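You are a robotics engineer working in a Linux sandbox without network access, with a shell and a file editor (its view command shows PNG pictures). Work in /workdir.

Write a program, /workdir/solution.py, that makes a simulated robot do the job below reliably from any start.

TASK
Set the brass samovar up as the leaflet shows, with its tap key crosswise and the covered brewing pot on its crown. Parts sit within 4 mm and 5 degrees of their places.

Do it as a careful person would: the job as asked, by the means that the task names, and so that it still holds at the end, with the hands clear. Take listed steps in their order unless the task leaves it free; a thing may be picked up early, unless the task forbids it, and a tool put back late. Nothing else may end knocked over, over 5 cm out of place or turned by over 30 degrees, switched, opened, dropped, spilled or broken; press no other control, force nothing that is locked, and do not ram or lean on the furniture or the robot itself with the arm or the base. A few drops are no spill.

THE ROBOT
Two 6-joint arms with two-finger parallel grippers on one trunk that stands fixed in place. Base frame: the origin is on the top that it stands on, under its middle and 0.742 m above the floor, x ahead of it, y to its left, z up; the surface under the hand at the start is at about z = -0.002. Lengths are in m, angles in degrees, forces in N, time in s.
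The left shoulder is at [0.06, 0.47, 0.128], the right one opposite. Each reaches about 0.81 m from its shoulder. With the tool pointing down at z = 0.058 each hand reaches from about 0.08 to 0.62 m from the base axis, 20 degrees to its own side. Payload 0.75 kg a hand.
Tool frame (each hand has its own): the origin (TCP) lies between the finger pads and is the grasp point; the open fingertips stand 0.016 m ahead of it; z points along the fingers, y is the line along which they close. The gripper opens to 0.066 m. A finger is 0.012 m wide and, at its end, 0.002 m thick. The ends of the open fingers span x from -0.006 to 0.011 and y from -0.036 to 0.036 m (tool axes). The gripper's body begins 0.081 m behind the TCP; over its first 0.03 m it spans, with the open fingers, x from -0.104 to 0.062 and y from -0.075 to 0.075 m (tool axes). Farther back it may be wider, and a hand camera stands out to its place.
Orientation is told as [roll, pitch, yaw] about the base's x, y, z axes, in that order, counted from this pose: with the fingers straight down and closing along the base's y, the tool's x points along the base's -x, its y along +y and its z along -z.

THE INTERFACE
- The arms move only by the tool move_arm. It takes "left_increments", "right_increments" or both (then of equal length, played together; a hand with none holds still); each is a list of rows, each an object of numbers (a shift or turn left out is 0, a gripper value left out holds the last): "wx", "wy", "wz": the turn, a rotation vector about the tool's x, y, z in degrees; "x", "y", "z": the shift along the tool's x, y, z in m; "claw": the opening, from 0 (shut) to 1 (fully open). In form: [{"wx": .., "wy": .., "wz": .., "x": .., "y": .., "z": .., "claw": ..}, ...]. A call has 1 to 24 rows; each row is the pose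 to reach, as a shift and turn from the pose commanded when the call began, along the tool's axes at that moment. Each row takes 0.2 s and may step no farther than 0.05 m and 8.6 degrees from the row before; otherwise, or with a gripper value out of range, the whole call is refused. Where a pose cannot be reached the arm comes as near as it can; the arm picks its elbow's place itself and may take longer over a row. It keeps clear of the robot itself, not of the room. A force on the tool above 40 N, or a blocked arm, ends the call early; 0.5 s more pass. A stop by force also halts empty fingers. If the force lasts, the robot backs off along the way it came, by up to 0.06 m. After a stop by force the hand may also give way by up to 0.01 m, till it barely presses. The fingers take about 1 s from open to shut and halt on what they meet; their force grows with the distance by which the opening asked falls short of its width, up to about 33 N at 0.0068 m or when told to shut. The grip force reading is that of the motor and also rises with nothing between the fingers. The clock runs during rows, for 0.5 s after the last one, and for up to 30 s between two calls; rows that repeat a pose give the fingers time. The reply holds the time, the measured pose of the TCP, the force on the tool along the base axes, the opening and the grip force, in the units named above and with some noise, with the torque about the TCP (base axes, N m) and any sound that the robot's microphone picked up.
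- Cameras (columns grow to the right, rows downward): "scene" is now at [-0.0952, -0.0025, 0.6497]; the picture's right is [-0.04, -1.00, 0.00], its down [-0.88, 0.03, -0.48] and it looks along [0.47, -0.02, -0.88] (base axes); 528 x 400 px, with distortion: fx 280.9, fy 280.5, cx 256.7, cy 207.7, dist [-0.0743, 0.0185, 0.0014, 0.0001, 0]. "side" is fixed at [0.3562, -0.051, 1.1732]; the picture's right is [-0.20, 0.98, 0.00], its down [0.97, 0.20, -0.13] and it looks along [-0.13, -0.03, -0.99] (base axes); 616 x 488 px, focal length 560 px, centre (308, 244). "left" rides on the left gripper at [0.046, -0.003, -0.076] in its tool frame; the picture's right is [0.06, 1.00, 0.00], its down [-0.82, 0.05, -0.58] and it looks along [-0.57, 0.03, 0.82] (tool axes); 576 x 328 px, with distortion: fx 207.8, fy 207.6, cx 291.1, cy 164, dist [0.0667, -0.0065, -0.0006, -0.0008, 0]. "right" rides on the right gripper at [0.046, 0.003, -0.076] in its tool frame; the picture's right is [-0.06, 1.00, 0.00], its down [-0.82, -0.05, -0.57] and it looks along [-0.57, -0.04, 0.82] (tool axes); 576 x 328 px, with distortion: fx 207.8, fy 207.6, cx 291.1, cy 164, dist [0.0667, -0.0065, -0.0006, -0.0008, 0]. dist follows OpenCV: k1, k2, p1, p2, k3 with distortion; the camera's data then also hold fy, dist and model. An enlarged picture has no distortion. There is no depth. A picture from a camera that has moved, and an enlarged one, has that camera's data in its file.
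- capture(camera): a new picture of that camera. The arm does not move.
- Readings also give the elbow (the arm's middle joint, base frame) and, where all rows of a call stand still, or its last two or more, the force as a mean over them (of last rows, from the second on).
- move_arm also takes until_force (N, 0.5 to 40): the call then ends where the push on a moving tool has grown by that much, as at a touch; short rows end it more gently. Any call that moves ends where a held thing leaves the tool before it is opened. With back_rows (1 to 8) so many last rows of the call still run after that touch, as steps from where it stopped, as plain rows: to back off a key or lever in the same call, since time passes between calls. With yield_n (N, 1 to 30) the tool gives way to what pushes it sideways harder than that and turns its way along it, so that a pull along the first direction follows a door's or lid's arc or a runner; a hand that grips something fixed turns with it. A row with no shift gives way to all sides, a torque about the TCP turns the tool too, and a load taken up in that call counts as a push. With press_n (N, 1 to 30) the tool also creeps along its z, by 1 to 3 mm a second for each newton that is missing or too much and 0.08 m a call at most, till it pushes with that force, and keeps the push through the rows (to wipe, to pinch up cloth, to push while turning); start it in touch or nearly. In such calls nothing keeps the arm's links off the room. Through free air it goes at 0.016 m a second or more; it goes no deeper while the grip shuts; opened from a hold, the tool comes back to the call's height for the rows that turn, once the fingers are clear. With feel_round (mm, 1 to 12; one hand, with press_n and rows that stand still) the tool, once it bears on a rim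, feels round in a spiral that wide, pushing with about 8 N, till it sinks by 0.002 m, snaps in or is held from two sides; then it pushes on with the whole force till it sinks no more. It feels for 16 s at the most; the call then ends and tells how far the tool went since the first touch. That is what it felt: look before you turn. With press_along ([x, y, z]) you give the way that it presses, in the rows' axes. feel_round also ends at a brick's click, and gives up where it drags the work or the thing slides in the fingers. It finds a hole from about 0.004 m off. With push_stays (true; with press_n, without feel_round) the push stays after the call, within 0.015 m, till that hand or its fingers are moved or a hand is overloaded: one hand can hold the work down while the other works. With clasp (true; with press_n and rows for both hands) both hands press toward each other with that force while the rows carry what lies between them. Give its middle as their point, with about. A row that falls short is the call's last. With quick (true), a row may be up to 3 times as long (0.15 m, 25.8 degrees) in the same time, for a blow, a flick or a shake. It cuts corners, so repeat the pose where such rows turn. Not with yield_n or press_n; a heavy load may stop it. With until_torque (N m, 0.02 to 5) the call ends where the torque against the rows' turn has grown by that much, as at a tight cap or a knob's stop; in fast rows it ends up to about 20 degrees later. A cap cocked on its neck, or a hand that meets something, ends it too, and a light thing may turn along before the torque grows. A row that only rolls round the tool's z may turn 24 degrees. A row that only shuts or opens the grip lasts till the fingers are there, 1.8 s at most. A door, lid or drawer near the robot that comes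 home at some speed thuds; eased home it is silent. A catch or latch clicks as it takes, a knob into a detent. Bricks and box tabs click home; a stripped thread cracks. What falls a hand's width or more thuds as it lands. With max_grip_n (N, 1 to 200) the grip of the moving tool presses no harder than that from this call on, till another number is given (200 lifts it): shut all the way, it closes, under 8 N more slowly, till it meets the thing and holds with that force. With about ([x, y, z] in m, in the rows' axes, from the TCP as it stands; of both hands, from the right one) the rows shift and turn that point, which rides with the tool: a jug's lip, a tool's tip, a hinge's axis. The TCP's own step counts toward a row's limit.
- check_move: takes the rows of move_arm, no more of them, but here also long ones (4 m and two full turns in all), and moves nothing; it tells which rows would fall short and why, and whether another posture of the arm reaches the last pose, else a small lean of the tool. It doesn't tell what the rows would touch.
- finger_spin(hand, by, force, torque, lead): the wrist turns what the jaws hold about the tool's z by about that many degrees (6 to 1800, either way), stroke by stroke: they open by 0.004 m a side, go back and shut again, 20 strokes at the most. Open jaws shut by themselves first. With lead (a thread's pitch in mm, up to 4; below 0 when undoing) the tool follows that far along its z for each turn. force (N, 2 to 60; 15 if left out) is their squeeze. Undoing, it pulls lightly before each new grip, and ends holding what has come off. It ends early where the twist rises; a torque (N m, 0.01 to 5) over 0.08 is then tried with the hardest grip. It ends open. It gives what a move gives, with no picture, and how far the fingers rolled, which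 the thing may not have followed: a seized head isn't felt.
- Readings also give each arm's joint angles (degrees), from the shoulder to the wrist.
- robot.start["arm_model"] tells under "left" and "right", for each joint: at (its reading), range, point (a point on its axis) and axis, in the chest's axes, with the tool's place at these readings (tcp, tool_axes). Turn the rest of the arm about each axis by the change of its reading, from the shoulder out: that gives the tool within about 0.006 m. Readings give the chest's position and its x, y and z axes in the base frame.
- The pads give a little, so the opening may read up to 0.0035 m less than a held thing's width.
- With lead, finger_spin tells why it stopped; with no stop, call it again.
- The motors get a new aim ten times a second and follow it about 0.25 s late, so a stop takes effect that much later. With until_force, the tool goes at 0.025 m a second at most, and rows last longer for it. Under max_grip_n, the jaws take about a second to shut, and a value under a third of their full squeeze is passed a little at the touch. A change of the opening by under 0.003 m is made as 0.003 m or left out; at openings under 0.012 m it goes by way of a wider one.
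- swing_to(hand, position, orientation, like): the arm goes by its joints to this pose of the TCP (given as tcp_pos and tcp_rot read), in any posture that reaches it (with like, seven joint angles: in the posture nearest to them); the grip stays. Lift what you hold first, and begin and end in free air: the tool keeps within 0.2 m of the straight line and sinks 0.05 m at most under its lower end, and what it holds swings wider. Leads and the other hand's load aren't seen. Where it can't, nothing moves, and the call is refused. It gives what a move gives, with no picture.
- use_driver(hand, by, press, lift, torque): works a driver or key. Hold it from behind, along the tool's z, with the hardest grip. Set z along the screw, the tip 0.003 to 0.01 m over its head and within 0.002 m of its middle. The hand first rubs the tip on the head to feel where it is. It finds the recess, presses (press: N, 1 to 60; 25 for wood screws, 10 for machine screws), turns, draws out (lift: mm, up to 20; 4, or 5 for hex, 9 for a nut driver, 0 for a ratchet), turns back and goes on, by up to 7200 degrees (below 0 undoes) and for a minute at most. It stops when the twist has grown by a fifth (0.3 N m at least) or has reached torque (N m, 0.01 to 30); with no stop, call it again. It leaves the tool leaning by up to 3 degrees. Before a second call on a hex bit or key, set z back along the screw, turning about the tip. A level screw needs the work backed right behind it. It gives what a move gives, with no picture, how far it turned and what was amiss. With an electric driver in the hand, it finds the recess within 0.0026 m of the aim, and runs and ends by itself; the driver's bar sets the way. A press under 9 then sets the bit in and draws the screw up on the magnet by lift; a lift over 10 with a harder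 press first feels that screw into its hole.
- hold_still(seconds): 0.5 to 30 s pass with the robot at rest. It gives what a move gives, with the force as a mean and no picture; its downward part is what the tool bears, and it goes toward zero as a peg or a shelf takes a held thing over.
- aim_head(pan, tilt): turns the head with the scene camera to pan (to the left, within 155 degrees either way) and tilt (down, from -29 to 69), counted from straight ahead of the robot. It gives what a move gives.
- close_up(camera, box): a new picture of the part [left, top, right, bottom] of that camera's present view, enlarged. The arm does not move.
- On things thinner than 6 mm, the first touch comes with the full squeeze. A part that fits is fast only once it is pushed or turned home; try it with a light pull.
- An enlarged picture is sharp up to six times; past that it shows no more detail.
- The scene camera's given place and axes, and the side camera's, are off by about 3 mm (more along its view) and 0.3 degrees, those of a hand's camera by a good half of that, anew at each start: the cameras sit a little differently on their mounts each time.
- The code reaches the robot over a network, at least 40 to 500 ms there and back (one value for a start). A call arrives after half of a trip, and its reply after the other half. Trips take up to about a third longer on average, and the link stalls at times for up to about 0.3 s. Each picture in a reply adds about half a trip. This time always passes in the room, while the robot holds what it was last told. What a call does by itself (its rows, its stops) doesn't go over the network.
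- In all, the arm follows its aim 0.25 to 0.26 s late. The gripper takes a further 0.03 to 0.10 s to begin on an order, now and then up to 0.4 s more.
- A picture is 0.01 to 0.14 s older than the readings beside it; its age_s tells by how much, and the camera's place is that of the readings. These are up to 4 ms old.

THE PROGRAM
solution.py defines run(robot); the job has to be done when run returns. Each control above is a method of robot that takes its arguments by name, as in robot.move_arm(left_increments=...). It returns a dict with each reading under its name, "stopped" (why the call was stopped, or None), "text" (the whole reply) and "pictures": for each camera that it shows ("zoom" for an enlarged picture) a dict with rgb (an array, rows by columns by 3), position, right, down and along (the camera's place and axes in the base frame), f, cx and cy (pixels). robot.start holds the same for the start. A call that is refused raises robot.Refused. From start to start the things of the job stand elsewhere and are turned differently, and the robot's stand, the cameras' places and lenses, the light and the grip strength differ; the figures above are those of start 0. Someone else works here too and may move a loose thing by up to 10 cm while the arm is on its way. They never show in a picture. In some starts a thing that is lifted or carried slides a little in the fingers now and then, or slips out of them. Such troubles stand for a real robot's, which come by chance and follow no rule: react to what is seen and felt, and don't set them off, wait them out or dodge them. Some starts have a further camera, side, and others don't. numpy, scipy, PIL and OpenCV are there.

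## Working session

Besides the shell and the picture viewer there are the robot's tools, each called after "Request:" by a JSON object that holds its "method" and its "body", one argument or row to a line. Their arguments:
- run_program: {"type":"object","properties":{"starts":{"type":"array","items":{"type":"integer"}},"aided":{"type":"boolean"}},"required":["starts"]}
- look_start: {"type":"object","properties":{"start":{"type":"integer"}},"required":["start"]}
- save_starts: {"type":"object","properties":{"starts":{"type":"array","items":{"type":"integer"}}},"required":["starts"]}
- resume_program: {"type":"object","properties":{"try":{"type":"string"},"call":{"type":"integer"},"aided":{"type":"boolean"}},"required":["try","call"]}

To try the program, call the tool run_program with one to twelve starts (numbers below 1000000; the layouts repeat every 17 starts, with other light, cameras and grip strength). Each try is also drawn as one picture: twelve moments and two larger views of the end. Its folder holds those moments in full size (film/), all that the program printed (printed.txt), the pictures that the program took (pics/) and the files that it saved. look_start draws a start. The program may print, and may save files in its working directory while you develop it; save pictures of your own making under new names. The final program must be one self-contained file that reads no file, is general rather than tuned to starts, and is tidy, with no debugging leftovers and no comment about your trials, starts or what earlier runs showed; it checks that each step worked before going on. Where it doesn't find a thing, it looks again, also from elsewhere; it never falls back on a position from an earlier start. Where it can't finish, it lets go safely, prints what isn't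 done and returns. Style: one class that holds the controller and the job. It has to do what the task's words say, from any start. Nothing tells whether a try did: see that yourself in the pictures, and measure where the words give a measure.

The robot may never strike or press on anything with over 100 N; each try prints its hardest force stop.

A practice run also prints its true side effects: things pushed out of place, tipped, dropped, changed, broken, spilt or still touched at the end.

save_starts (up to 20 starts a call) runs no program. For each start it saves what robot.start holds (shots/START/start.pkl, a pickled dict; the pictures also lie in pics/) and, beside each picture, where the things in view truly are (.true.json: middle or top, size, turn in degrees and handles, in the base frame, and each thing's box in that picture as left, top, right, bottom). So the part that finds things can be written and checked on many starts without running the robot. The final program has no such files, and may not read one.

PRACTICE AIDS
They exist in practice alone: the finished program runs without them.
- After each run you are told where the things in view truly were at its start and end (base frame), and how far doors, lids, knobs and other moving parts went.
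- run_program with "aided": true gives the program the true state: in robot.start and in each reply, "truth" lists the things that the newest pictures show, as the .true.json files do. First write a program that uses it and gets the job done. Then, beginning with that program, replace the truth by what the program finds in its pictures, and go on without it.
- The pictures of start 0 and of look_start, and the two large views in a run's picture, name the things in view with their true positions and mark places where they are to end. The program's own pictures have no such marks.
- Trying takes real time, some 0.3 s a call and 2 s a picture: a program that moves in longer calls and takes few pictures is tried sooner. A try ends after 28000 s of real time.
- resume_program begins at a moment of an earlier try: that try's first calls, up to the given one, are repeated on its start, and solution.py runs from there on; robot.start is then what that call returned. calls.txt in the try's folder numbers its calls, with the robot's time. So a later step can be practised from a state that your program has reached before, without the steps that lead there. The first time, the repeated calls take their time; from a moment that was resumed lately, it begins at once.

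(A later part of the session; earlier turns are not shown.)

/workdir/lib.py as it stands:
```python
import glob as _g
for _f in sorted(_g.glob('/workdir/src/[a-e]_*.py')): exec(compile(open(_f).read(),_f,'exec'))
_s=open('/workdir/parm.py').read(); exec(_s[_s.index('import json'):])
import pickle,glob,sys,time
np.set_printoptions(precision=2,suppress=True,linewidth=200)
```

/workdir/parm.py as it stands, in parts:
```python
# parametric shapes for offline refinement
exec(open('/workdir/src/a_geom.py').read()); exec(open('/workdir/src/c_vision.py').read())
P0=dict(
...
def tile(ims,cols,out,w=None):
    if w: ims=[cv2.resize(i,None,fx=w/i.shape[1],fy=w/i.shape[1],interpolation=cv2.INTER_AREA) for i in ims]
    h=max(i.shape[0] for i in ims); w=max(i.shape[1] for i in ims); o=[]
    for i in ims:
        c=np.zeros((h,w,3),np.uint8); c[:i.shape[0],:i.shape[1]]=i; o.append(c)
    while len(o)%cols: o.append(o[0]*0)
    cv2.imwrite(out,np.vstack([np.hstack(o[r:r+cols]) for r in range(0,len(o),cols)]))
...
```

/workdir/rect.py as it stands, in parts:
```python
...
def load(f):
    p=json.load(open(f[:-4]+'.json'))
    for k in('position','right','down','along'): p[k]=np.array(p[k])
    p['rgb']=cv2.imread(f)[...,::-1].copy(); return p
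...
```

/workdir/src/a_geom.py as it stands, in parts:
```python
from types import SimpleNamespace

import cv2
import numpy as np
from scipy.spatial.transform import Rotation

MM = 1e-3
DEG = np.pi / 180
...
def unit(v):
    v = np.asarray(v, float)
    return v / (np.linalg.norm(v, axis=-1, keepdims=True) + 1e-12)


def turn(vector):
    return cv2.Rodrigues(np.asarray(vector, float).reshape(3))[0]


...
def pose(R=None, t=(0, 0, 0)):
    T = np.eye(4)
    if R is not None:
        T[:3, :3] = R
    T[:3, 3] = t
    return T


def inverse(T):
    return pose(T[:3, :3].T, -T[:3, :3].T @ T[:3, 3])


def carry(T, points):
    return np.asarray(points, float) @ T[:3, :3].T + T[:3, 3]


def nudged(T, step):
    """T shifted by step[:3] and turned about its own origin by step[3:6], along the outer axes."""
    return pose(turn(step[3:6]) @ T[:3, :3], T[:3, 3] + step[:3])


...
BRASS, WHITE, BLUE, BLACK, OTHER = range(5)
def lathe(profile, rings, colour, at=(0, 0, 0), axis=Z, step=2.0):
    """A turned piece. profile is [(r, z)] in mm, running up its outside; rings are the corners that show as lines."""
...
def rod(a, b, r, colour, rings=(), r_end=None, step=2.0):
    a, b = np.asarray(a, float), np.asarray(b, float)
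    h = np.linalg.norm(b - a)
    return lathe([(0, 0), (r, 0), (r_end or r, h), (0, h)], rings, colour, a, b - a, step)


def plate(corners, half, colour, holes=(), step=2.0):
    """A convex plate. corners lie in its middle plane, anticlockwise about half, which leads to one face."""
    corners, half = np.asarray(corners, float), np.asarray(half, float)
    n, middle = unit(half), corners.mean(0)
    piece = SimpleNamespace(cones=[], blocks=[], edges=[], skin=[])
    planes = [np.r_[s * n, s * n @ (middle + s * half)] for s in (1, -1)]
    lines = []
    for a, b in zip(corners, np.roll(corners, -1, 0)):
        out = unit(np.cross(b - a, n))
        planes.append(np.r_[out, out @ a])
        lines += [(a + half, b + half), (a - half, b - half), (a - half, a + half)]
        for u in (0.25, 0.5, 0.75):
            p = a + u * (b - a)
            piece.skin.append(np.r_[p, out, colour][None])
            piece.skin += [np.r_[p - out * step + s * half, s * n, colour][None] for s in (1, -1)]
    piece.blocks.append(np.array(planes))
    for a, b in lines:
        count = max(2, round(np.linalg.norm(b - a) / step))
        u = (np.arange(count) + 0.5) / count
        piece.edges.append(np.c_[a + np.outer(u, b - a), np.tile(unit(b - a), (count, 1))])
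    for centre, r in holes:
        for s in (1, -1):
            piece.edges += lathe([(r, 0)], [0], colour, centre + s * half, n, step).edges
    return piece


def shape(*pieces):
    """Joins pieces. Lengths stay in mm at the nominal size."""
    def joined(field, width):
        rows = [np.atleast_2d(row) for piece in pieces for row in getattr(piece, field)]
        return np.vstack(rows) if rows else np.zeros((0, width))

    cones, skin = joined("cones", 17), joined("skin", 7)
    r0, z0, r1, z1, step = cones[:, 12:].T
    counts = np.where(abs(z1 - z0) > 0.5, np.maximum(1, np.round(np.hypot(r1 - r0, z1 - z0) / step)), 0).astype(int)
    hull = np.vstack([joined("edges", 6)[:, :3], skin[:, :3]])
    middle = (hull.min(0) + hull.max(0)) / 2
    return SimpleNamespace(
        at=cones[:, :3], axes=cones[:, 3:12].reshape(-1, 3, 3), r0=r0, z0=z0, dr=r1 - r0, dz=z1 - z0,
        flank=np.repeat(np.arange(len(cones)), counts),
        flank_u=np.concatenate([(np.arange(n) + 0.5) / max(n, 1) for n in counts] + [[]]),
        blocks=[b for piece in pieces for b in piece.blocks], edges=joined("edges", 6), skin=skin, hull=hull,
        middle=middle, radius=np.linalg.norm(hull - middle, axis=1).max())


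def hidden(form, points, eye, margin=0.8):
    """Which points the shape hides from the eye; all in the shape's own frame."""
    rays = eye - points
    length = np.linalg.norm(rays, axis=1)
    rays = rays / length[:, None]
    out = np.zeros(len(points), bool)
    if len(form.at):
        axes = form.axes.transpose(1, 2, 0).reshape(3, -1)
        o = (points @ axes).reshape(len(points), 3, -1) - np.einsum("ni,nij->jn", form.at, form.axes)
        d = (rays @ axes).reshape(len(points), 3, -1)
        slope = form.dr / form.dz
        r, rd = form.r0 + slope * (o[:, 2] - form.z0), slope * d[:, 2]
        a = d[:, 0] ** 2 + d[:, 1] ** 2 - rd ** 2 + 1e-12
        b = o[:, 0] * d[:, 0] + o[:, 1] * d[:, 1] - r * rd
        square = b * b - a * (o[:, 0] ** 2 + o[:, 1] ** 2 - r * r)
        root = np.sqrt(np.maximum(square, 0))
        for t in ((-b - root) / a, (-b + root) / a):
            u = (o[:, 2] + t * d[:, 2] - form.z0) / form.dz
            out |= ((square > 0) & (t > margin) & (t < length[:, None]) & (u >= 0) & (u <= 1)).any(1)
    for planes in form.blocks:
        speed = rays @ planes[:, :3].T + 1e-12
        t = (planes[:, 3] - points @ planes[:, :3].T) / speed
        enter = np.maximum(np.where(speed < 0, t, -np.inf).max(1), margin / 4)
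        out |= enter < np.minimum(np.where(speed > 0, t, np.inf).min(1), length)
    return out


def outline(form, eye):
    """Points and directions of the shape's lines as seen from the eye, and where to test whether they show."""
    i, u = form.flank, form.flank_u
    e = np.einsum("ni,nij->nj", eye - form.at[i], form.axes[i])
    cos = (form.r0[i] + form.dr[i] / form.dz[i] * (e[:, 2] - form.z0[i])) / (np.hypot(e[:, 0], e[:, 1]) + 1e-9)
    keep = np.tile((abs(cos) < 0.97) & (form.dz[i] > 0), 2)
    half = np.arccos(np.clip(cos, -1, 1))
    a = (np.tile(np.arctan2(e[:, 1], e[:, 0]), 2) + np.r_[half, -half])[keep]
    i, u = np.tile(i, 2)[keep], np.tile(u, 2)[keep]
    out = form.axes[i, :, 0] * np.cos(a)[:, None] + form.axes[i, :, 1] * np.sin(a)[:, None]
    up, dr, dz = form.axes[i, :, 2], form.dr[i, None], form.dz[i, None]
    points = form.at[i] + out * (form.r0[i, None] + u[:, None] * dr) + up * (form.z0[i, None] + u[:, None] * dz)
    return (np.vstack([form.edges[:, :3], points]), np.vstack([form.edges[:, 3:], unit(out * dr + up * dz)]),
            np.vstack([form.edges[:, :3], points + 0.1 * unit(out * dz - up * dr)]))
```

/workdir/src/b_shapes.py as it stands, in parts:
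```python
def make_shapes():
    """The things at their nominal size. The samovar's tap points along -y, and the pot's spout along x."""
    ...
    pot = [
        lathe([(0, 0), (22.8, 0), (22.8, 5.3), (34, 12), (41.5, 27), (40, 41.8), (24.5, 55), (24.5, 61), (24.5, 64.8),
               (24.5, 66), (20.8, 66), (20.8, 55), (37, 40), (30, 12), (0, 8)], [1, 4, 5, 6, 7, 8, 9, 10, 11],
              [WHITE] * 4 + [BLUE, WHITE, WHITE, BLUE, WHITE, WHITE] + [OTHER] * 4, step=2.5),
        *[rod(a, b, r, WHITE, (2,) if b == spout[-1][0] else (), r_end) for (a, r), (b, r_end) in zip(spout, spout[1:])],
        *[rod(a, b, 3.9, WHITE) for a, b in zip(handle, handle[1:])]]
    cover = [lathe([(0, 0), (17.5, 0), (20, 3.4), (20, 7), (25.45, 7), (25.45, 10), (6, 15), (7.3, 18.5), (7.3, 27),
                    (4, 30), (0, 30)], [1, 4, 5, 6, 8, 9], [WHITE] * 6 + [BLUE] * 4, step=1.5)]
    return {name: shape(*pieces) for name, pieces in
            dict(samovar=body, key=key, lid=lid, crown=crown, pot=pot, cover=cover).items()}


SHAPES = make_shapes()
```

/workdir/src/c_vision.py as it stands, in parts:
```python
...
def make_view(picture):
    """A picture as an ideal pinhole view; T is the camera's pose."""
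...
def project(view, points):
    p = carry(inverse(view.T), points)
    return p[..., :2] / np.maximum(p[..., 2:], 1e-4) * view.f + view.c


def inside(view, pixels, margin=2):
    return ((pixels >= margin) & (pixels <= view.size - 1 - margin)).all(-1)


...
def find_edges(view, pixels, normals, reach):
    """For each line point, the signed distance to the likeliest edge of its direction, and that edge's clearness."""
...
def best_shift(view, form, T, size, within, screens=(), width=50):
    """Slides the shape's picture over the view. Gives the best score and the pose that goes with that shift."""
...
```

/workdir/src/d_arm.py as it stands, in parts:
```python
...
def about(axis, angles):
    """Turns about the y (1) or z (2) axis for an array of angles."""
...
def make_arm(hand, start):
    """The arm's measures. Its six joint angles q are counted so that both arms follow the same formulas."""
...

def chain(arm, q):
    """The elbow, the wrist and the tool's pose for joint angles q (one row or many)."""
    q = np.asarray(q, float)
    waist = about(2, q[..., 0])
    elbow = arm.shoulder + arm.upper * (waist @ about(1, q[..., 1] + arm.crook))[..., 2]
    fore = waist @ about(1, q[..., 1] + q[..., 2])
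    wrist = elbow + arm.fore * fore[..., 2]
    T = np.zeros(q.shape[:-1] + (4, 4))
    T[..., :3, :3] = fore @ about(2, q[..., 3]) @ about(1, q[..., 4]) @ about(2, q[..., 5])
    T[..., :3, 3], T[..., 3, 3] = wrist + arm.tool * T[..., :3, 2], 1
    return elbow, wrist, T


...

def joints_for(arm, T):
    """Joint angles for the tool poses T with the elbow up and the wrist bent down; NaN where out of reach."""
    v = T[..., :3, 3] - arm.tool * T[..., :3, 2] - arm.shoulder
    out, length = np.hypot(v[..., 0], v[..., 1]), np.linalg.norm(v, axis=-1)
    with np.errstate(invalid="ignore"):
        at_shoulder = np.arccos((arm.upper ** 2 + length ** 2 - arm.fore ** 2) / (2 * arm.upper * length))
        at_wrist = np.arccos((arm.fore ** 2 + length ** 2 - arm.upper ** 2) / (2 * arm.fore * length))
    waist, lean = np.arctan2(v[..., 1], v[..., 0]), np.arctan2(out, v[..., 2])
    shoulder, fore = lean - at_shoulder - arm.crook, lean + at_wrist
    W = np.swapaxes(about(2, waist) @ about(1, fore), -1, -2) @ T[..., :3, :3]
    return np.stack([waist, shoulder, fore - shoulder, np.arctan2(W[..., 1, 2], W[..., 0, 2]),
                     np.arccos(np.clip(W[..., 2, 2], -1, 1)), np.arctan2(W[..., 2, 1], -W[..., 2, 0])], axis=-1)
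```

View /workdir/tmp/a.png

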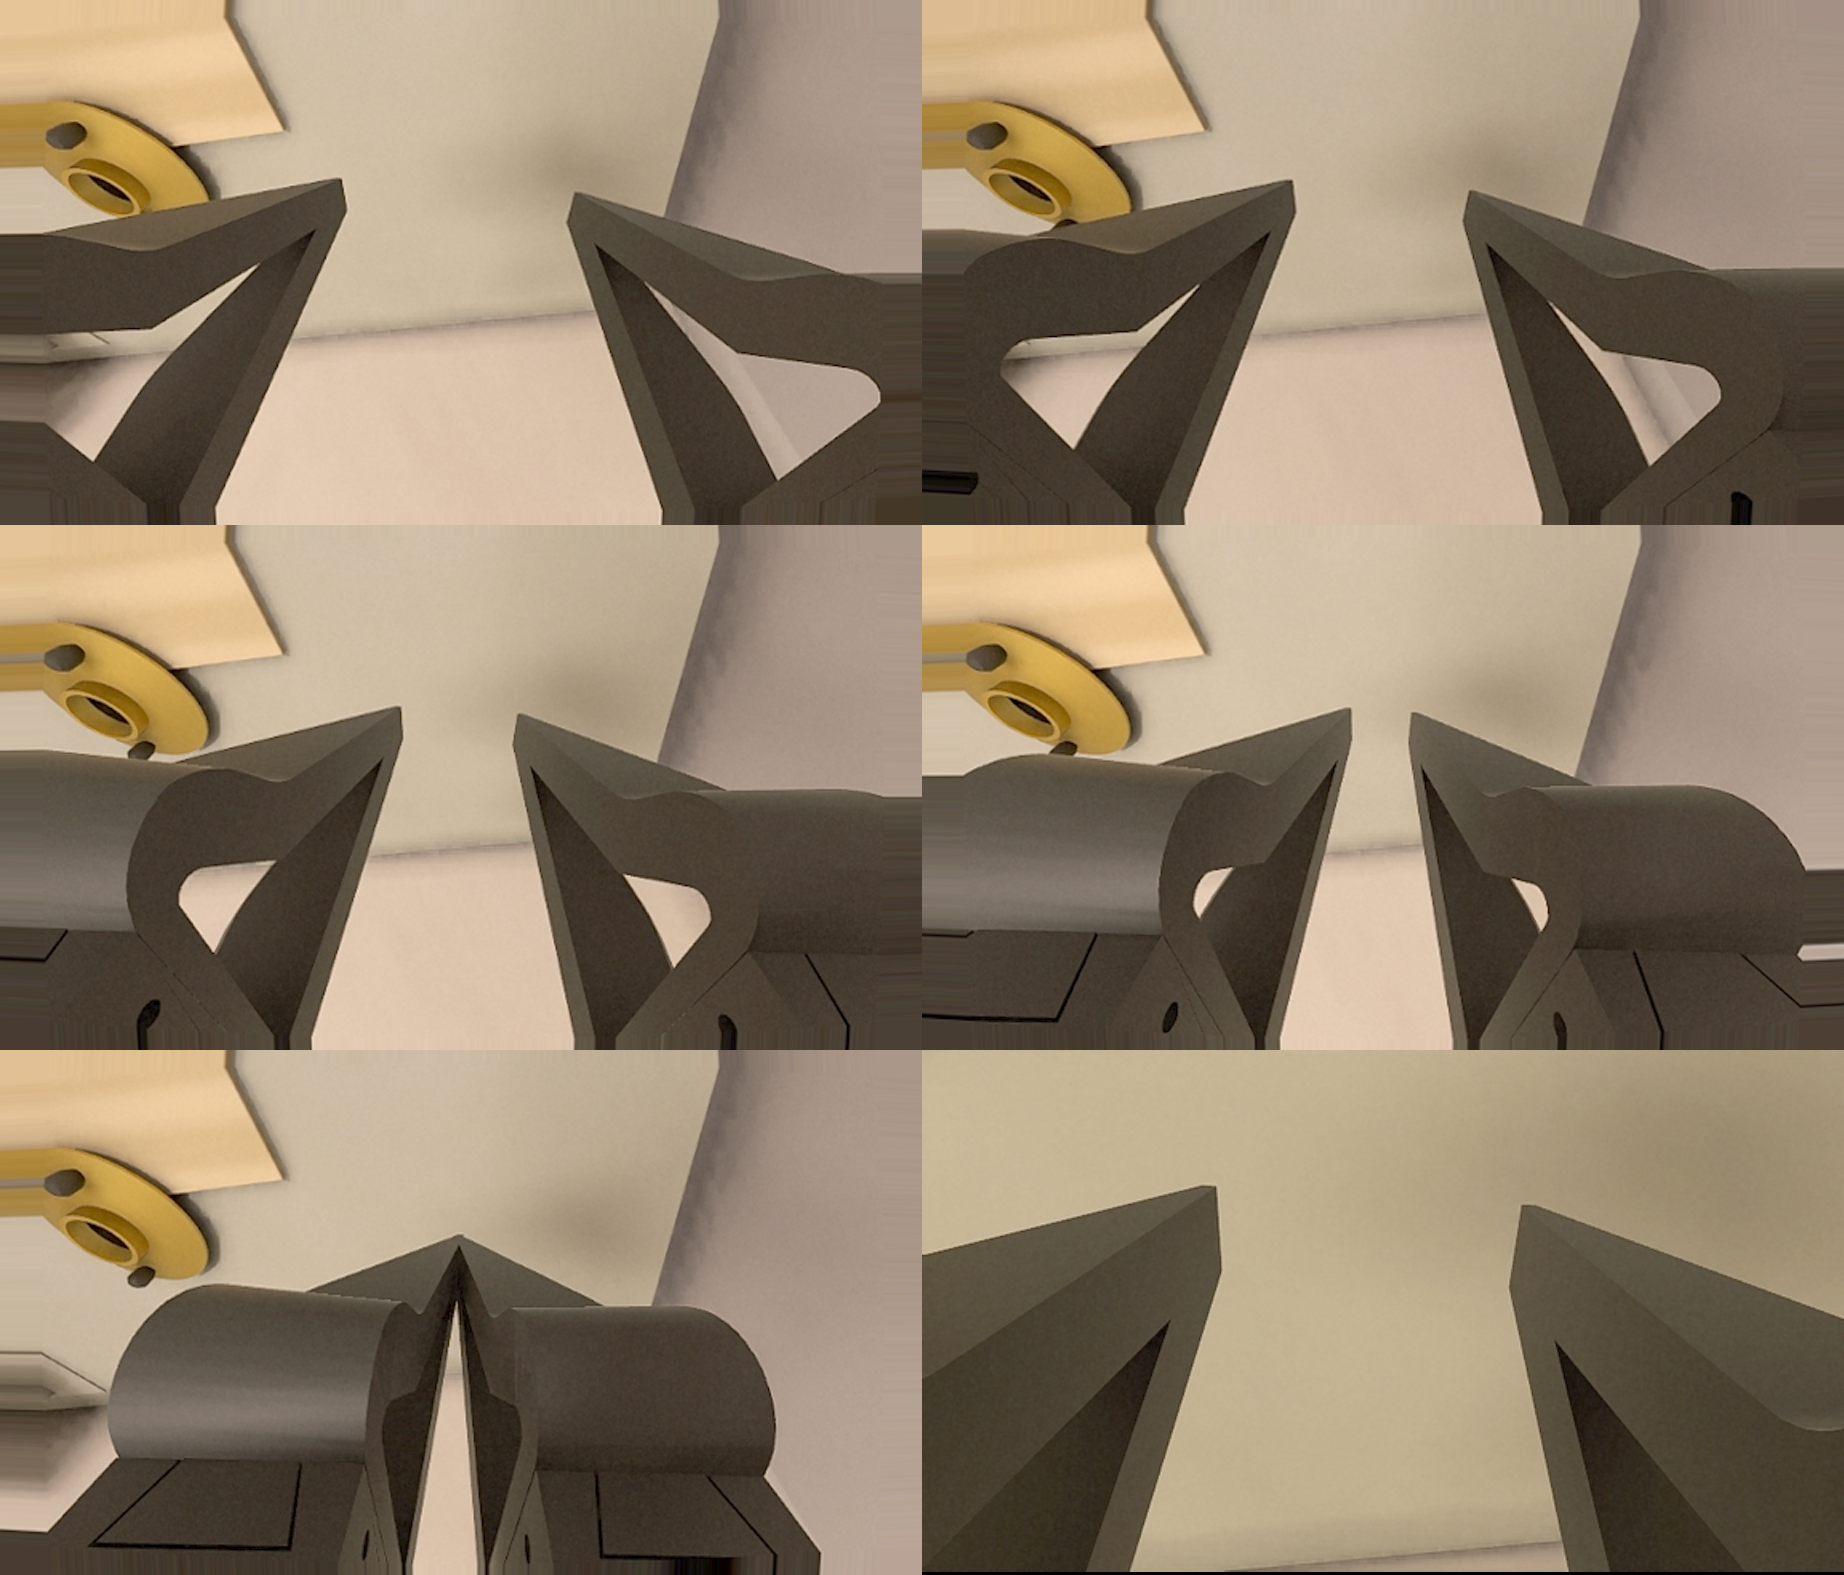

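```bash
cd /workdir && cat > t7.py <<'E'
from lib import *
from scipy.optimize import least_squares
TD=TOOL_DOWN
def tool(r,h): return pose(Rotation.from_euler('xyz',r[h+'_tcp_rot'],degrees=True).as_matrix()@TD,r[h+'_tcp_pos'])
start,pics,fing,log=pickle.load(open('runs/007_start21/log.pkl','rb'))
V=[]
for claw,w,p,r,pc,z in fing[:4]:
    T=tool({'l_tcp_rot':r,'l_tcp_pos':p},'l')
    for q in (pc,z):
        v=make_view(q); v.T=inverse(T)@v.T; V.append((v,w*1e3))
print(V[0][0].T[:3,3]*1e3)
def segs(x,w):
    a=np.array([x[0],x[1],x[2]]); b=np.array([x[3],x[4],x[5]]); c=np.array([x[6],x[7],-45]); d=np.array([x[0],x[8],x[2]]); e=np.array([x[9],x[10],-30])
    out=[]
    for s in (1,-1):
        f=lambda p: (p+[0,w/2,0])*[1,s,1]*MM
        out+=[(f(a),f(b),3),(f(b),f(c),14),(f(d),f(e),10)]
    return out
def pts(x,v,w):
    P=[];N=[]
    for a,b,n in segs(x,w):
        u=(np.arange(n)+.7)/(n+.4); px=project(v,a+np.outer(u,b-a)); t=unit(px[-1]-px[0]); P.append(px); N.append(np.tile([-t[1],t[0]],(n,1)))
    return np.vstack(P),np.vstack(N)
def back(v,px,depth): return (v.T[:3,3]+v.T[:3,:3]@np.r_[(np.array(px)/1.6-v.c)/v.f,1]*depth)*1e3
v=V[0][0]; print(back(v,(341,179),.0948),back(v,(574,193),.0948),back(v,(346,211),.0995),back(v,(567,223),.0995),back(v,(215,508),.060),back(v,(663,510),.06),back(v,(843,272),.05),back(v,(50,234),.05))
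x=np.array([8.5,0,13.3,-2,0,13,-23.5,6,1.5,22,13.,0,0,0,0,0,0]); x0=x.copy()
for reach in (12,10,8,6,4,3,2,2):
    tg=[]
    def cam(v,x):
        u=SimpleNamespace(**vars(v)); u.T=nudged(v.T,np.r_[0,x[11],0,x[12],0,x[13]]*[0,MM,0,DEG,0,DEG]); return u
    for v,w in V:
        p,n=pts(x,cam(v,x),w); ins=inside(v,p); o,c=find_edges(v,p,n,reach*v.f[0]/208); tg.append((p+o[:,None]*n,n,c*ins*208/v.f[0]))
    f=lambda x: np.concatenate([((pts(x,cam(v,x),w)[0]-p)*n).sum(1)*c for (v,w),(p,n,c) in zip(V,tg)]+[(x-x0)/10])
    s=least_squares(f,x,loss='cauchy',f_scale=reach/6); x=s.x
    print(x[:14],np.median(abs(s.fun)))
ims=[]
for v,w in V[:6]:
    im=np.uint8(255*(v.rgb[...,::-1]/255.)**.6).copy()
    for p in pts(x,cam(v,x),w)[0]: cv2.circle(im,tuple(int(k) for k in p*16),24,(0,255,0),-1,cv2.LINE_AA,4)
    ims.append(im)
tile(ims,2,'tmp/a.png')
pickle.dump(x,open('tmp/fx.pkl','wb'))
E
python3 t7.py
```

```text
[ 47.    -3.79 -75.76]
[  9.81 -36.9   15.41] [10.54 29.61 13.07] [  0.22 -36.58  14.43] [ 1.26 29.62 12.32] [-26.48 -44.54 -52.17] [-21.91  36.18 -52.43] [ 20.48  54.79 -35.76] [ 17.99 -64.53 -32.4 ]
[  9.63   0.13  15.41   0.96  -0.06  11.23 -22.32   6.67   2.28  20.92  17.31   1.06  -0.82  -0.77] 0.32635243517904705
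[ 11.25   0.24  15.1    1.41  -0.2   13.48 -20.24   5.97  -1.68  20.59  17.51   1.6   -0.58  -0.61] 0.30899929330433873
[ 11.54   0.17  14.29   1.23  -0.14  13.25 -20.46   6.02  -1.55  20.61  17.49   1.52  -0.62  -0.62] 0.3034427973298209
[ 11.54   0.16  14.22   1.27  -0.15  13.23 -20.65   6.06  -1.46  20.62  17.46   1.49  -0.65  -0.63] 0.2919342506270472
[ 11.57   0.17  14.26   1.37  -0.18  13.14 -21.2    6.2   -1.57  20.65  17.42   1.35  -0.71  -0.67] 0.2512299524606195
[ 11.54   0.19  14.5    1.38  -0.19  13.03 -21.39   6.25  -1.74  20.75  17.15   1.25  -0.74  -0.72] 0.2305026713375183
[ 11.39   0.25  15.53   1.14  -0.15  12.57 -21.58   6.31  -2.37  20.9   16.73   1.18  -0.71  -0.78] 0.205048212061282
[ 11.41   0.26  15.72   1.09  -0.14  12.51 -21.62   6.32  -2.67  20.87  16.86   1.21  -0.69  -0.77] 0.19901875927834173
```

View /workdir/tmp/a.png

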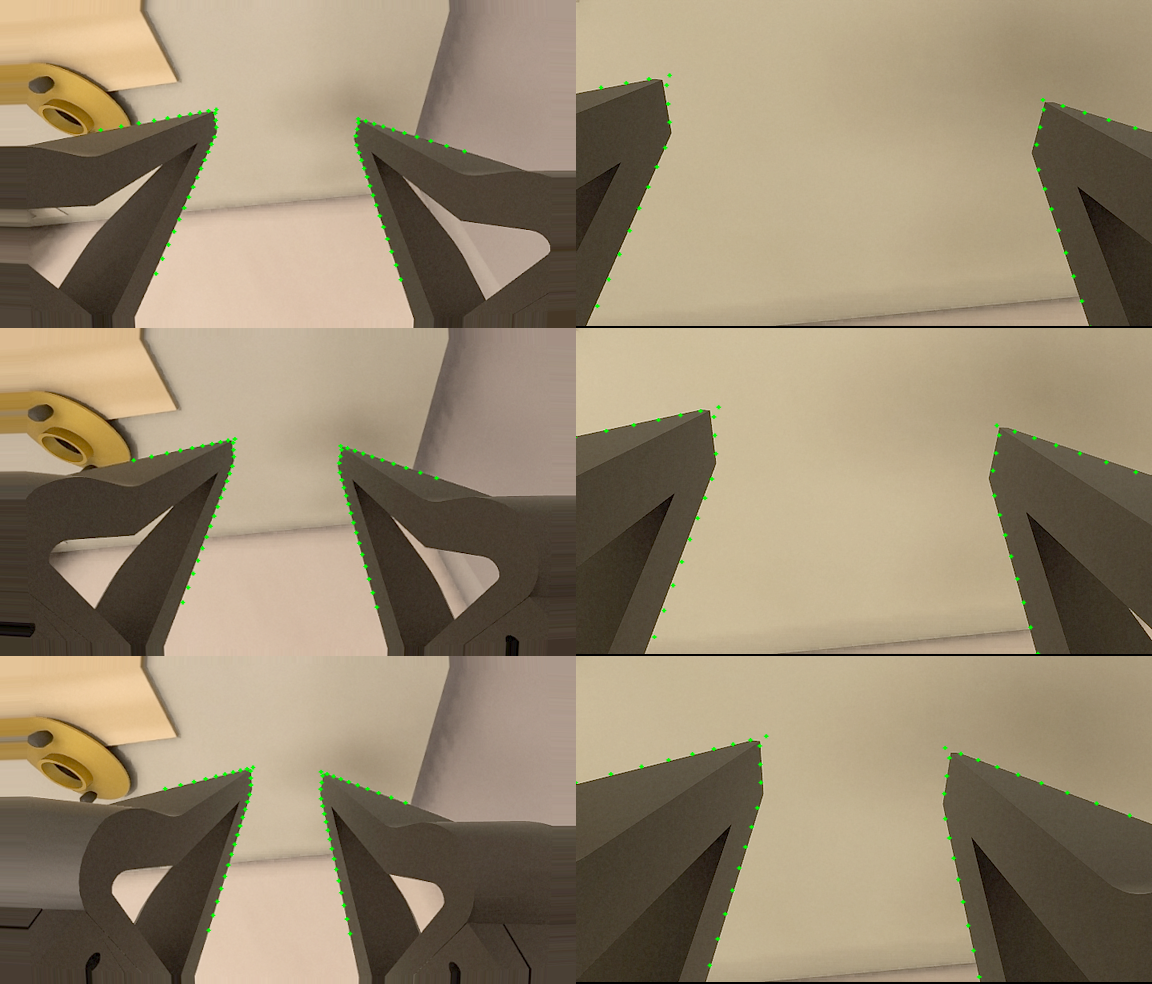

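```bash
cd /workdir && cat > t8.py <<'E'
from lib import *
def tool(r,h): return pose(Rotation.from_euler('xyz',r[h+'_tcp_rot'],degrees=True).as_matrix()@TOOL_DOWN,r[h+'_tcp_pos'])
def wire(a,b,step):
    a,b=np.array(a,float),np.array(b,float); n=max(2,round(np.linalg.norm(b-a)/step)); u=(np.arange(n)+.5)/n
    return SimpleNamespace(cones=[],blocks=[],skin=[],edges=[np.c_[a+np.outer(u,b-a),np.tile(unit(b-a),(n,1))]])
A=np.array([(10.3,33.2,14.2),(1.0,32.9,13.2),(-21.6,39.3,-45),(10.6,34.6,13.6),(20.9,49.9,-30)])
V=[]
for st in range(34):
    d=pickle.load(open(f'shots/{st}/start.pkl','rb'))
    for h in('left','right'):
        v=make_view(d['pictures'][h]); v.T=inverse(tool(d,h))@v.T; V.append(v)
def mk(A): return shape(*[wire(A[i]*[1,s,1],A[j]*[1,s,1],1.5) for s in(1,-1) for i,j in((0,1),(1,2),(3,4))])
for it in range(3):
    F=mk(A); G=[];M=[]
    for v in V:
        sc,T=best_shift(v,F,np.eye(4),1,.008)
        r=fit([v],F,T,1,[.003]*3+[.005]*3+[1e-5],reach=6,prior=np.eye(4)); G.append(gap(r.T,np.eye(4))); M.append(r.match)
    G=np.array(G)*[1e3,1e3,1e3,57,57,57]; print(G[::2].mean(0),G[1::2].mean(0),G.std(0),np.percentile(M,[0,10,50]))
    m=G.mean(0); A=A@turn(Y*m[4]*DEG).T+[m[0],0,m[2]]
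print(A)
E
python3 t8.py
```

```text
[-1.9  -0.46  1.38  0.07  0.06  0.22] [-2.72  0.43  1.47 -0.08  0.06 -0.19] [1.69 1.18 1.82 0.11 0.1  0.22] [0.63 0.89 0.95]
[ 0.41 -0.45 -0.04  0.07  0.03  0.22] [-0.41  0.39  0.25 -0.08  0.04 -0.2 ] [1.65 1.16 1.79 0.11 0.09 0.23] [0.68 0.9  0.95]
[ 0.42 -0.45 -0.15  0.06  0.01  0.22] [-0.41  0.39  0.14 -0.08  0.03 -0.2 ] [1.65 1.16 1.79 0.11 0.09 0.23] [0.68 0.9  0.95]
[[  8.02  33.2   15.71]
 [ -1.28  32.9   14.72]
 [-23.99  39.3  -43.43]
 [  8.32  34.6   15.11]
 [ 18.54  49.9  -28.51]]
```

```bash
cd /workdir
python3 - <<'E'
import re
s=open('/workdir/src/a_geom.py').read()
s=s.replace('''from types import SimpleNamespace

import cv2
import numpy as np
''','''from functools import lru_cache
from itertools import product
from types import SimpleNamespace

import cv2
import numpy as np
from scipy.spatial import ConvexHull
''')
i=s.index('def plate('); j=s.index('def shape(')
s=s[:i]+'''def wire(*corners, step=2.0):
    """Lines from corner to corner."""
    piece = SimpleNamespace(cones=[], blocks=[], edges=[], skin=[])
    for a, b in zip(np.array(corners[:-1], float), np.array(corners[1:], float)):
        count = max(2, round(np.linalg.norm(b - a) / step))
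        piece.edges.append(np.c_[a + np.outer((np.arange(count) + 0.5) / count, b - a), np.tile(unit(b - a), (count, 1))])
    return piece


def block(points, colour=BLACK, step=25.0):
    """The convex hull of the points."""
    points = np.asarray(points, float)
    hull = ConvexHull(points)
    skin = [np.c_[points, np.zeros((len(points), 3)), np.full(len(points), OTHER)]]
    for (a, b, c), plane in zip(points[hull.simplices], hull.equations):
        k = np.arange(round(np.linalg.norm(np.cross(b - a, c - a)) / 2 / step ** 2))
        u, v = np.sqrt((k + 0.5) / max(len(k), 1)), (k * 0.618 + 0.3) % 1
        skin.append(np.c_[a + np.outer(u, b - a) + np.outer(u * v, c - b), np.tile([*plane[:3], colour], (len(k), 1))])
    return SimpleNamespace(cones=[], blocks=[np.unique(hull.equations.round(4), axis=0)], edges=[], skin=skin)


def box(xs, ys, zs):
    return block(list(product(xs, ys, zs)))


def plate(corners, half, colour, holes=(), step=2.0):
    """A convex plate. corners lie in its middle plane, and half leads from there to one face."""
    corners, half = np.asarray(corners, float), np.asarray(half, float)
    piece = block([*(corners + half), *(corners - half)], colour, 2.5 * step)
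    for face in (half, -half):
        piece.edges += wire(*(corners + face), corners[0] + face, step=step).edges
        for centre, r in holes:
            piece.edges += lathe([(r, 0)], [0], colour, centre + face, half, step).edges
    for corner in corners:
        piece.edges += wire(corner - half, corner + half, step=step).edges
    return piece


'''+s[j:]
i=s.index('def hidden('); j=s.index('def outline(')
s=s[:i]+'''def hidden(form, points, eye, margin=0.8):
    """Which points the shape hides from the eye; all in the shape's own frame."""
    rays = eye - points
    length = np.linalg.norm(rays, axis=1)
    rays = rays / length[:, None]
    out = np.zeros(len(points), bool)
    if not (np.linalg.norm(np.cross(form.middle - eye, rays), axis=1) < form.radius).any():
        return out
    if len(form.at):
        axes = form.axes.transpose(1, 2, 0).reshape(3, -1)
        o = (points @ axes).reshape(len(points), 3, -1) - np.einsum("ni,nij->jn", form.at, form.axes)
        d = (rays @ axes).reshape(len(points), 3, -1)
        slope = form.dr / form.dz
        r, rd = form.r0 + slope * (o[:, 2] - form.z0), slope * d[:, 2]
        a = d[:, 0] ** 2 + d[:, 1] ** 2 - rd ** 2 + 1e-12
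        b = o[:, 0] * d[:, 0] + o[:, 1] * d[:, 1] - r * rd
        square = b * b - a * (o[:, 0] ** 2 + o[:, 1] ** 2 - r * r)
        root = np.sqrt(np.maximum(square, 0))
        for t in ((-b - root) / a, (-b + root) / a):
            u = (o[:, 2] + t * d[:, 2] - form.z0) / form.dz
            out |= ((square > 0) & (t > margin) & (t < length[:, None]) & (u >= 0) & (u <= 1)).any(1)
    for planes in form.blocks:
        if (planes[:, :3] @ eye + planes[:, 3]).max() > 2:
            speed = rays @ planes[:, :3].T + 1e-12
            t = -(points @ planes[:, :3].T + planes[:, 3]) / speed
            enter = np.maximum(np.where(speed < 0, t, -np.inf).max(1), margin / 4)
            out |= enter < np.minimum(np.where(speed > 0, t, np.inf).min(1), length)
    return out


'''+s[j:]
s+='''

def distance(form, T, points, far=0.1):
    """How near the blocks of a full-size shape come to the points, up to far."""
    local = (points - T[:3, 3]) @ T[:3, :3] / MM
    local = local[((local - form.middle) ** 2).sum(1) < (form.radius + far / MM) ** 2].T
    return min((planes[:, :3] @ local + planes[:, 3:]).max(0).min(initial=far / MM) for planes in form.blocks) * MM


def corners_of(form, T, size=1.0):
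    return carry(T, form.hull * size * MM)
'''
open('/workdir/src/a_geom.py','w').write(s)
s=open('/workdir/src/b_shapes.py').read()
s=s.replace('''    return {name: shape(*pieces) for name, pieces in
            dict(samovar=body, key=key, lid=lid, crown=crown, pot=pot, cover=cover).items()}


SHAPES = make_shapes()
''','''    leaflet = [plate([(-210, 0, 1), (210, 0, 1), (210, 170, 264), (-210, 170, 264)], (0, -0.8, 0.5), WHITE, step=6)]
    fingers = [line for s in both for line in (
        wire((8, 33.2 * s, 15.7), (-1.3, 32.9 * s, 14.7), (-24, 39.3 * s, -43.4), step=1.5),
        wire((8.3, 34.6 * s, 15.1), (18.5, 49.9 * s, -28.5), step=1.5))]
    upper_arm = [box((-22, 22), (-22, 22), (0, 270)), box((-25, 85), (-50, 50), (260, 330))]
    forearm = [box((-20, 20), (-20, 20), (0, 160)), box((-28, 28), (-35, 35), (150, 310))]
    stand = [rod((0, 0, 0), (0, 0, 110), 55, BLACK, step=6), rod((0, 0, 110), (-130, 0, 680), 22, BLACK, step=6),
             *[box((-95, 115), (470 * s - 55, 470 * s + 55), (0, 155)) for s in both]]
    return {name: shape(*pieces) for name, pieces in dict(
        samovar=body, key=key, lid=lid, crown=crown, pot=pot, cover=cover, leaflet=leaflet, fingers=fingers,
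        upper_arm=upper_arm, forearm=forearm, stand=stand).items()}


@lru_cache(None)
def hand_shape(opening):
    """The hand in its tool frame, open by so many mm."""
    finger = np.array([(8, 0, 15.7), (-1.3, 0, 14.7), (8, 2.5, 15.7), (-1.3, 2.5, 14.7), (22, 6.1, -40), (22, 23, -40),
                       (-27.5, 7.5, -53), (-27.5, 25, -53), (-20, 8.7, -64), (-20, 25, -64), (22, 8.7, -64), (22, 25, -64)])
    pieces = [box((-37, 29), (-75, 75), (-106, -76)), box((38, 60), (-12, 12), (-95, -72)),
              box((-117, -40), (-22, 22), (-139, -92)), box((-40, 35), (-35, 35), (-230, -100))]
    for s in (1, -1):
        span = s * (opening / 2 + np.array([6, 27]))
        pieces += [block((finger + (0, opening / 2, 0)) * (1, s, 1)), box((18, 30), span, (-64, -40)),
                   box((-20, 18), span - s * np.array([10, 0]), (-80, -64))]
    return shape(*pieces)


SHAPES = make_shapes()
''')
open('/workdir/src/b_shapes.py','w').write(s)
s=open('/workdir/src/d_arm.py').read()
i=s.index('def chain('); j=s.index('def joints_for(')
s=s[:i]+'''def links(arm, q):
    """The poses of the upper arm, the forearm and the tool for joint angles q (one row or many)."""
    q = np.asarray(q, float)
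    upper, fore, tool = np.tile(np.eye(4), (3,) + q.shape[:-1] + (1, 1))
    upper[..., :3, :3], upper[..., :3, 3] = about(2, q[..., 0]) @ about(1, q[..., 1]), arm.shoulder
    fore[..., :3, :3] = upper[..., :3, :3] @ about(1, q[..., 2])
    fore[..., :3, 3] = arm.shoulder + arm.upper * upper[..., :3, :3] @ about(1, arm.crook)[:, 2]
    tool[..., :3, :3] = fore[..., :3, :3] @ about(2, q[..., 3]) @ about(1, q[..., 4]) @ about(2, q[..., 5])
    tool[..., :3, 3] = fore[..., :3, 3] + arm.fore * fore[..., :3, 2] + arm.tool * tool[..., :3, 2]
    return upper, fore, tool


def tool_pose(arm, q):
    return links(arm, q)[2]


'''+s[j:]
open('/workdir/src/d_arm.py','w').write(s)
E
cat > t9.py <<'E'
from lib import *
ims=[]
print({k:len(v.hull) for k,v in SHAPES.items()}, len(hand_shape(66).hull))
print(np.array([pickle.load(open(f'shots/{st}/start.pkl','rb'))[h+'_tcp_pos'] for st in range(34) for h in('left','right')]).reshape(-1,6))
for st,c in [(4,'side'),(7,'side'),(9,'side'),(11,'side'),(12,'side'),(0,'scene')]:
    d=pickle.load(open(f'shots/{st}/start.pkl','rb')); v=make_view(d['pictures'][c])
    items=[(SHAPES['stand'],np.eye(4))]
    for h in('left','right'):
        arm=make_arm(h,d); q=np.array(d[h+'_joint angles'])[arm.moving]*DEG*arm.sign
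        items+=list(zip((SHAPES['upper_arm'],SHAPES['forearm'],hand_shape(66)),links(arm,q)))
    H,W=v.rgb.shape[:2]; uu,vv=np.meshgrid(np.arange(W),np.arange(H)); rays=np.c_[(np.c_[uu.ravel(),vv.ravel()]-v.c)/v.f,np.ones(H*W)]@v.T[:3,:3].T
    P=v.T[:3,3]+rays*2; m=np.zeros(H*W,bool)
    for f,T in items:
        b=inverse(T); m|=hidden(f,carry(b,P)/MM,carry(b,v.T[:3,3])/MM)
    m=m.reshape(H,W).astype(np.uint8); im=np.uint8(255*(v.rgb[...,::-1]/255.)**.7).copy(); im[cv2.dilate(m,np.ones((3,3)))>m]=(0,255,0); ims.append(im)
tile(ims,3,'tmp/a.png')
E
python3 t9.py
```

```text
{'samovar': 3824, 'key': 653, 'lid': 1453, 'crown': 1151, 'pot': 1661, 'cover': 779, 'leaflet': 1684, 'fingers': 160, 'upper_arm': 188, 'forearm': 136, 'stand': 1109} 284
[[ 0.32  0.14  0.28  0.27 -0.1   0.28]
 [ 0.31  0.17  0.27  0.28 -0.06  0.27]
 [ 0.28  0.08  0.27  0.3  -0.18  0.27]
 [ 0.29  0.4   0.31  0.3  -0.47  0.32]
 [ 0.3   0.47  0.32  0.31 -0.29  0.34]
 [ 0.27  0.11  0.29  0.3  -0.19  0.27]
 [ 0.33  0.14  0.28  0.27 -0.08  0.27]
 [ 0.32  0.16  0.27  0.26 -0.13  0.29]
 [ 0.28  0.07  0.28  0.27 -0.23  0.33]
 [ 0.32  0.16  0.27  0.27 -0.08  0.27]
 [ 0.28  0.08  0.28  0.31 -0.17  0.28]
 [ 0.3   0.47  0.32  0.31 -0.28  0.33]
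 [ 0.33  0.26  0.28  0.28 -0.05  0.27]
 [ 0.27  0.11  0.3   0.33 -0.12  0.27]
 [ 0.31  0.16  0.28  0.27 -0.09  0.27]
 [ 0.29  0.21  0.27  0.28 -0.04  0.27]
 [ 0.33  0.12  0.27  0.27 -0.11  0.3 ]
 [ 0.27  0.12  0.31  0.26 -0.13  0.32]
 [ 0.26  0.13  0.31  0.33 -0.11  0.27]
 [ 0.28  0.09  0.27  0.31 -0.17  0.27]
 [ 0.35  0.35  0.27  0.3  -0.47  0.32]
 [ 0.29  0.04  0.27  0.36 -0.33  0.27]
 [ 0.28  0.08  0.27  0.29 -0.2   0.27]
 [ 0.33  0.13  0.28  0.27 -0.09  0.27]
 [ 0.26  0.13  0.3   0.32 -0.14  0.27]
 [ 0.28  0.06  0.28  0.29 -0.21  0.32]
 [ 0.3   0.2   0.27  0.28 -0.04  0.27]
 [ 0.28  0.08  0.28  0.32 -0.14  0.28]
 [ 0.28  0.06  0.28  0.33 -0.25  0.28]
 [ 0.35  0.32  0.28  0.29 -0.04  0.28]
 [ 0.33  0.14  0.27  0.33 -0.13  0.27]
 [ 0.32  0.14  0.28  0.33 -0.12  0.27]
 [ 0.31  0.28  0.31  0.28 -0.06  0.27]
 [ 0.32  0.15  0.27  0.31 -0.18  0.27]]
```

View /workdir/tmp/a.png

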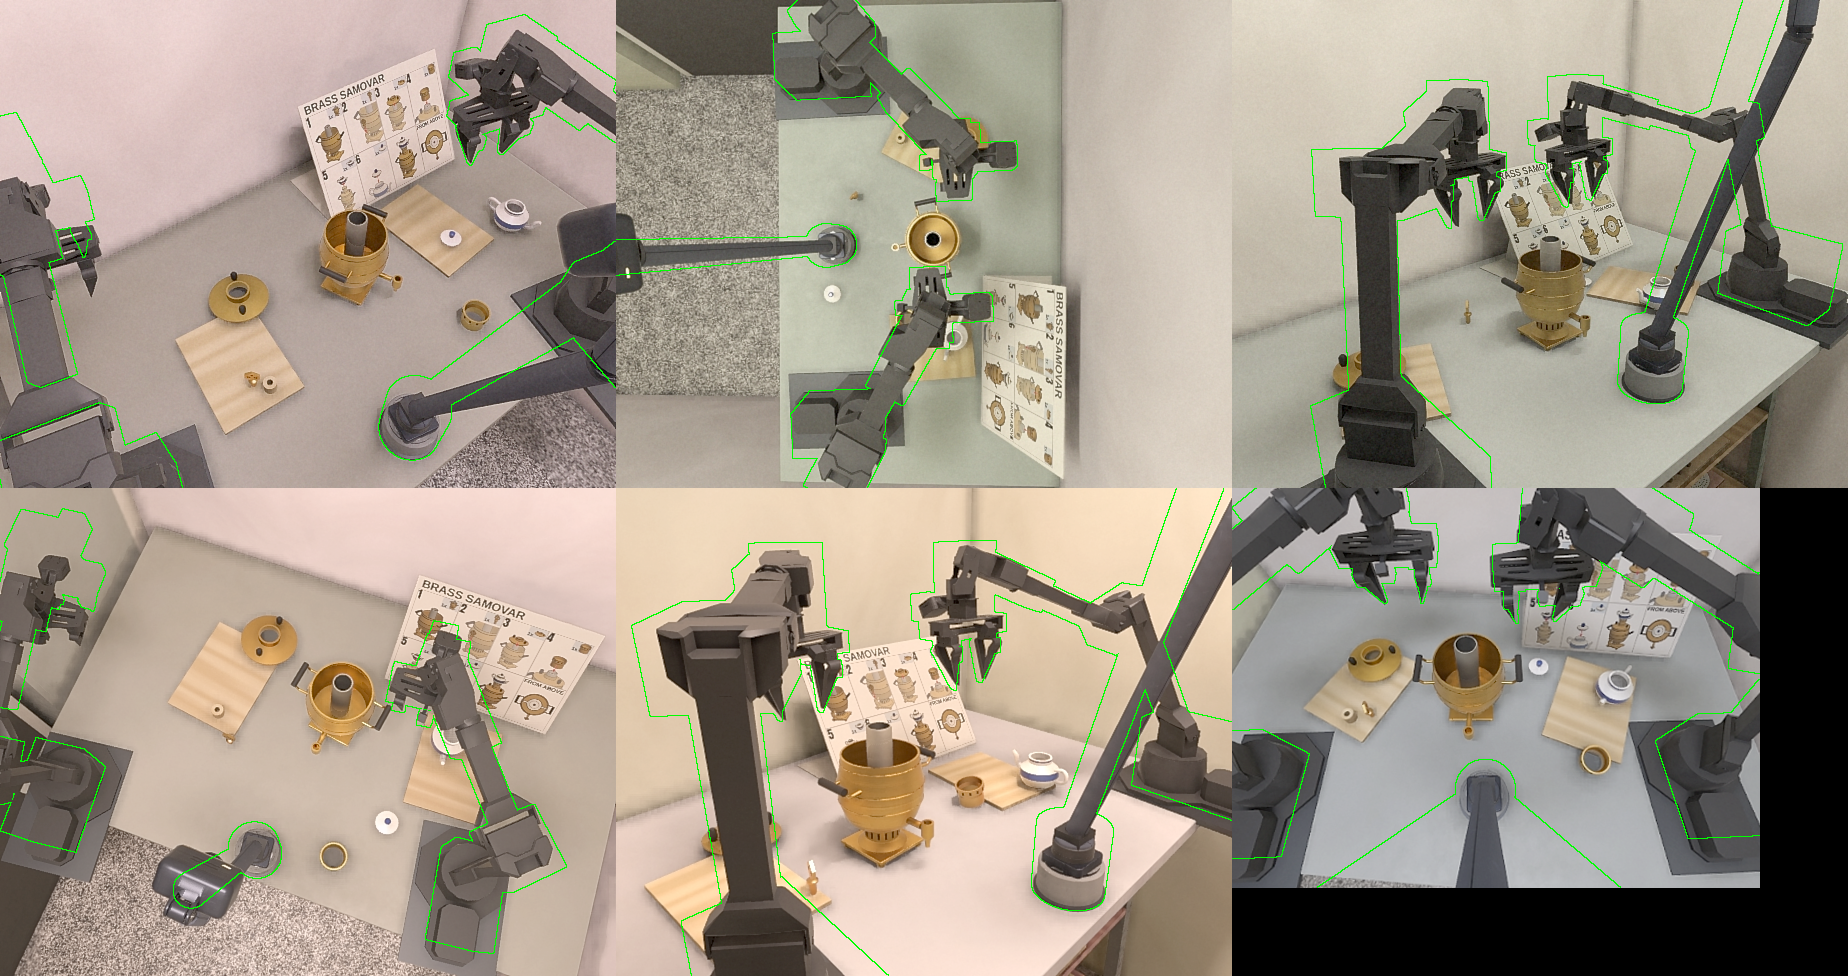

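```bash
cd /workdir && python3 - <<'E'
from lib import *
for st in (4,11,0,3,20,21):
    d=pickle.load(open(f'shots/{st}/start.pkl','rb'))
    for h in('left','right'):
        arm=make_arm(h,d); q=np.array(d[h+'_joint angles'])[arm.moving]*DEG*arm.sign
        print(st,h,q/DEG,(tool_pose(arm,q)[:3,3]-d[h+'_tcp_pos'])*1e3,arm.crook/DEG,arm.sign,arm.upper,arm.fore,arm.tool,d[h+'_joint angles'][:2])
E
```

```text
4 left [ -0.1 -19.1  91.2  -0.  108.9  -0.3] [84.08 -0.17 -0.14] 27.021724516901198 [-1.  1.  1. -1.  1. -1.] 0.30589705784789756 0.2999239236873244 0.1997306936852721 [0.1, -19.1]
4 right [ 36.8  -5.6  75.6   0.1 111.2  36.7] [-0.1  -0.01 -0.29] 11.227417151758681 [1. 1. 1. 1. 1. 1.] 0.3058688771352849 0.2999994333327981 0.19973617599223228 [36.8, -5.6]
11 left [ -0.1 -19.3  92.   -0.  108.3   0.6] [86.23 -0.27  0.31] 27.389801745129624 [-1.  1.  1. -1.  1. -1.] 0.3059369542896052 0.30003569787610274 0.19983428134331707 [0.1, -19.3]
11 right [ 37.4  -4.   75.7  -0.2 109.4  37.2] [-0.43 -0.3   0.1 ] 11.22357776367777 [1. 1. 1. 1. 1. 1.] 0.3059349113782211 0.2999840662435257 0.19973384790765936 [37.4, -4.0]
0 left [-51.1  15.5  59.   -0.1 106.8 -50.9] [ 0.21 -0.01  0.02] 11.221614945030305 [-1.  1.  1. -1.  1. -1.] 0.3059241409238571 0.2999866330355404 0.19975299747438083 [51.1, 15.5]
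0 right [ 60.4  15.9  58.5   0.1 107.   59.9] [-0.06  0.17 -0.2 ] 11.229341498393952 [1. 1. 1. 1. 1. 1.] 0.30585280773600887 0.3000520954767688 0.1997557007947458 [60.4, 15.9]
3 left [-17.2 -20.1  95.7  -0.  105.5 -17.2] [ 90.26 -27.87  -0.32] 29.001442339844544 [-1.  1.  1. -1.  1. -1.] 0.3058673732191781 0.29992794134591727 0.19983425632258348 [17.2, -20.1]
3 right [  0.2 -19.1  91.1  -0.1 108.9   0.2] [83.61  0.3   0.24] 26.896058131415913 [1. 1. 1. 1. 1. 1.] 0.305856011874869 0.3000475962243324 0.19972904145366543 [0.2, -19.1]
20 left [-23.3  -7.1  89.9  -0.   98.4 -23.2] [-0.15 -0.19  0.1 ] 11.230335693599802 [-1.  1.  1. -1.  1. -1.] 0.3058983327839496 0.29999934999929584 0.1997433853723322 [23.3, -7.1]
20 right [  0.2 -19.1  91.1  -0.1 108.9   0.2] [83.61  0.4   0.14] 26.896058131415913 [1. 1. 1. 1. 1. 1.] 0.305856011874869 0.3000475962243324 0.19972916662320506 [0.2, -19.1]
21 left [-62.4  35.4  29.1  -0.1 116.9 -61.9] [-0.17 -0.23 -0.19] 11.224951323993734 [-1.  1.  1. -1.  1. -1.] 0.30581141247507426 0.30007768994045525 0.19975650177153184 [62.4, 35.4]
21 right [24.8 -3.9 86.6  0.  98.5 24.6] [-0.11 -0.06 -0.28] 11.229691682202377 [1. 1. 1. 1. 1. 1.] 0.30589280802267976 0.3000348479760309 0.19974150795465626 [24.8, -3.9]
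```

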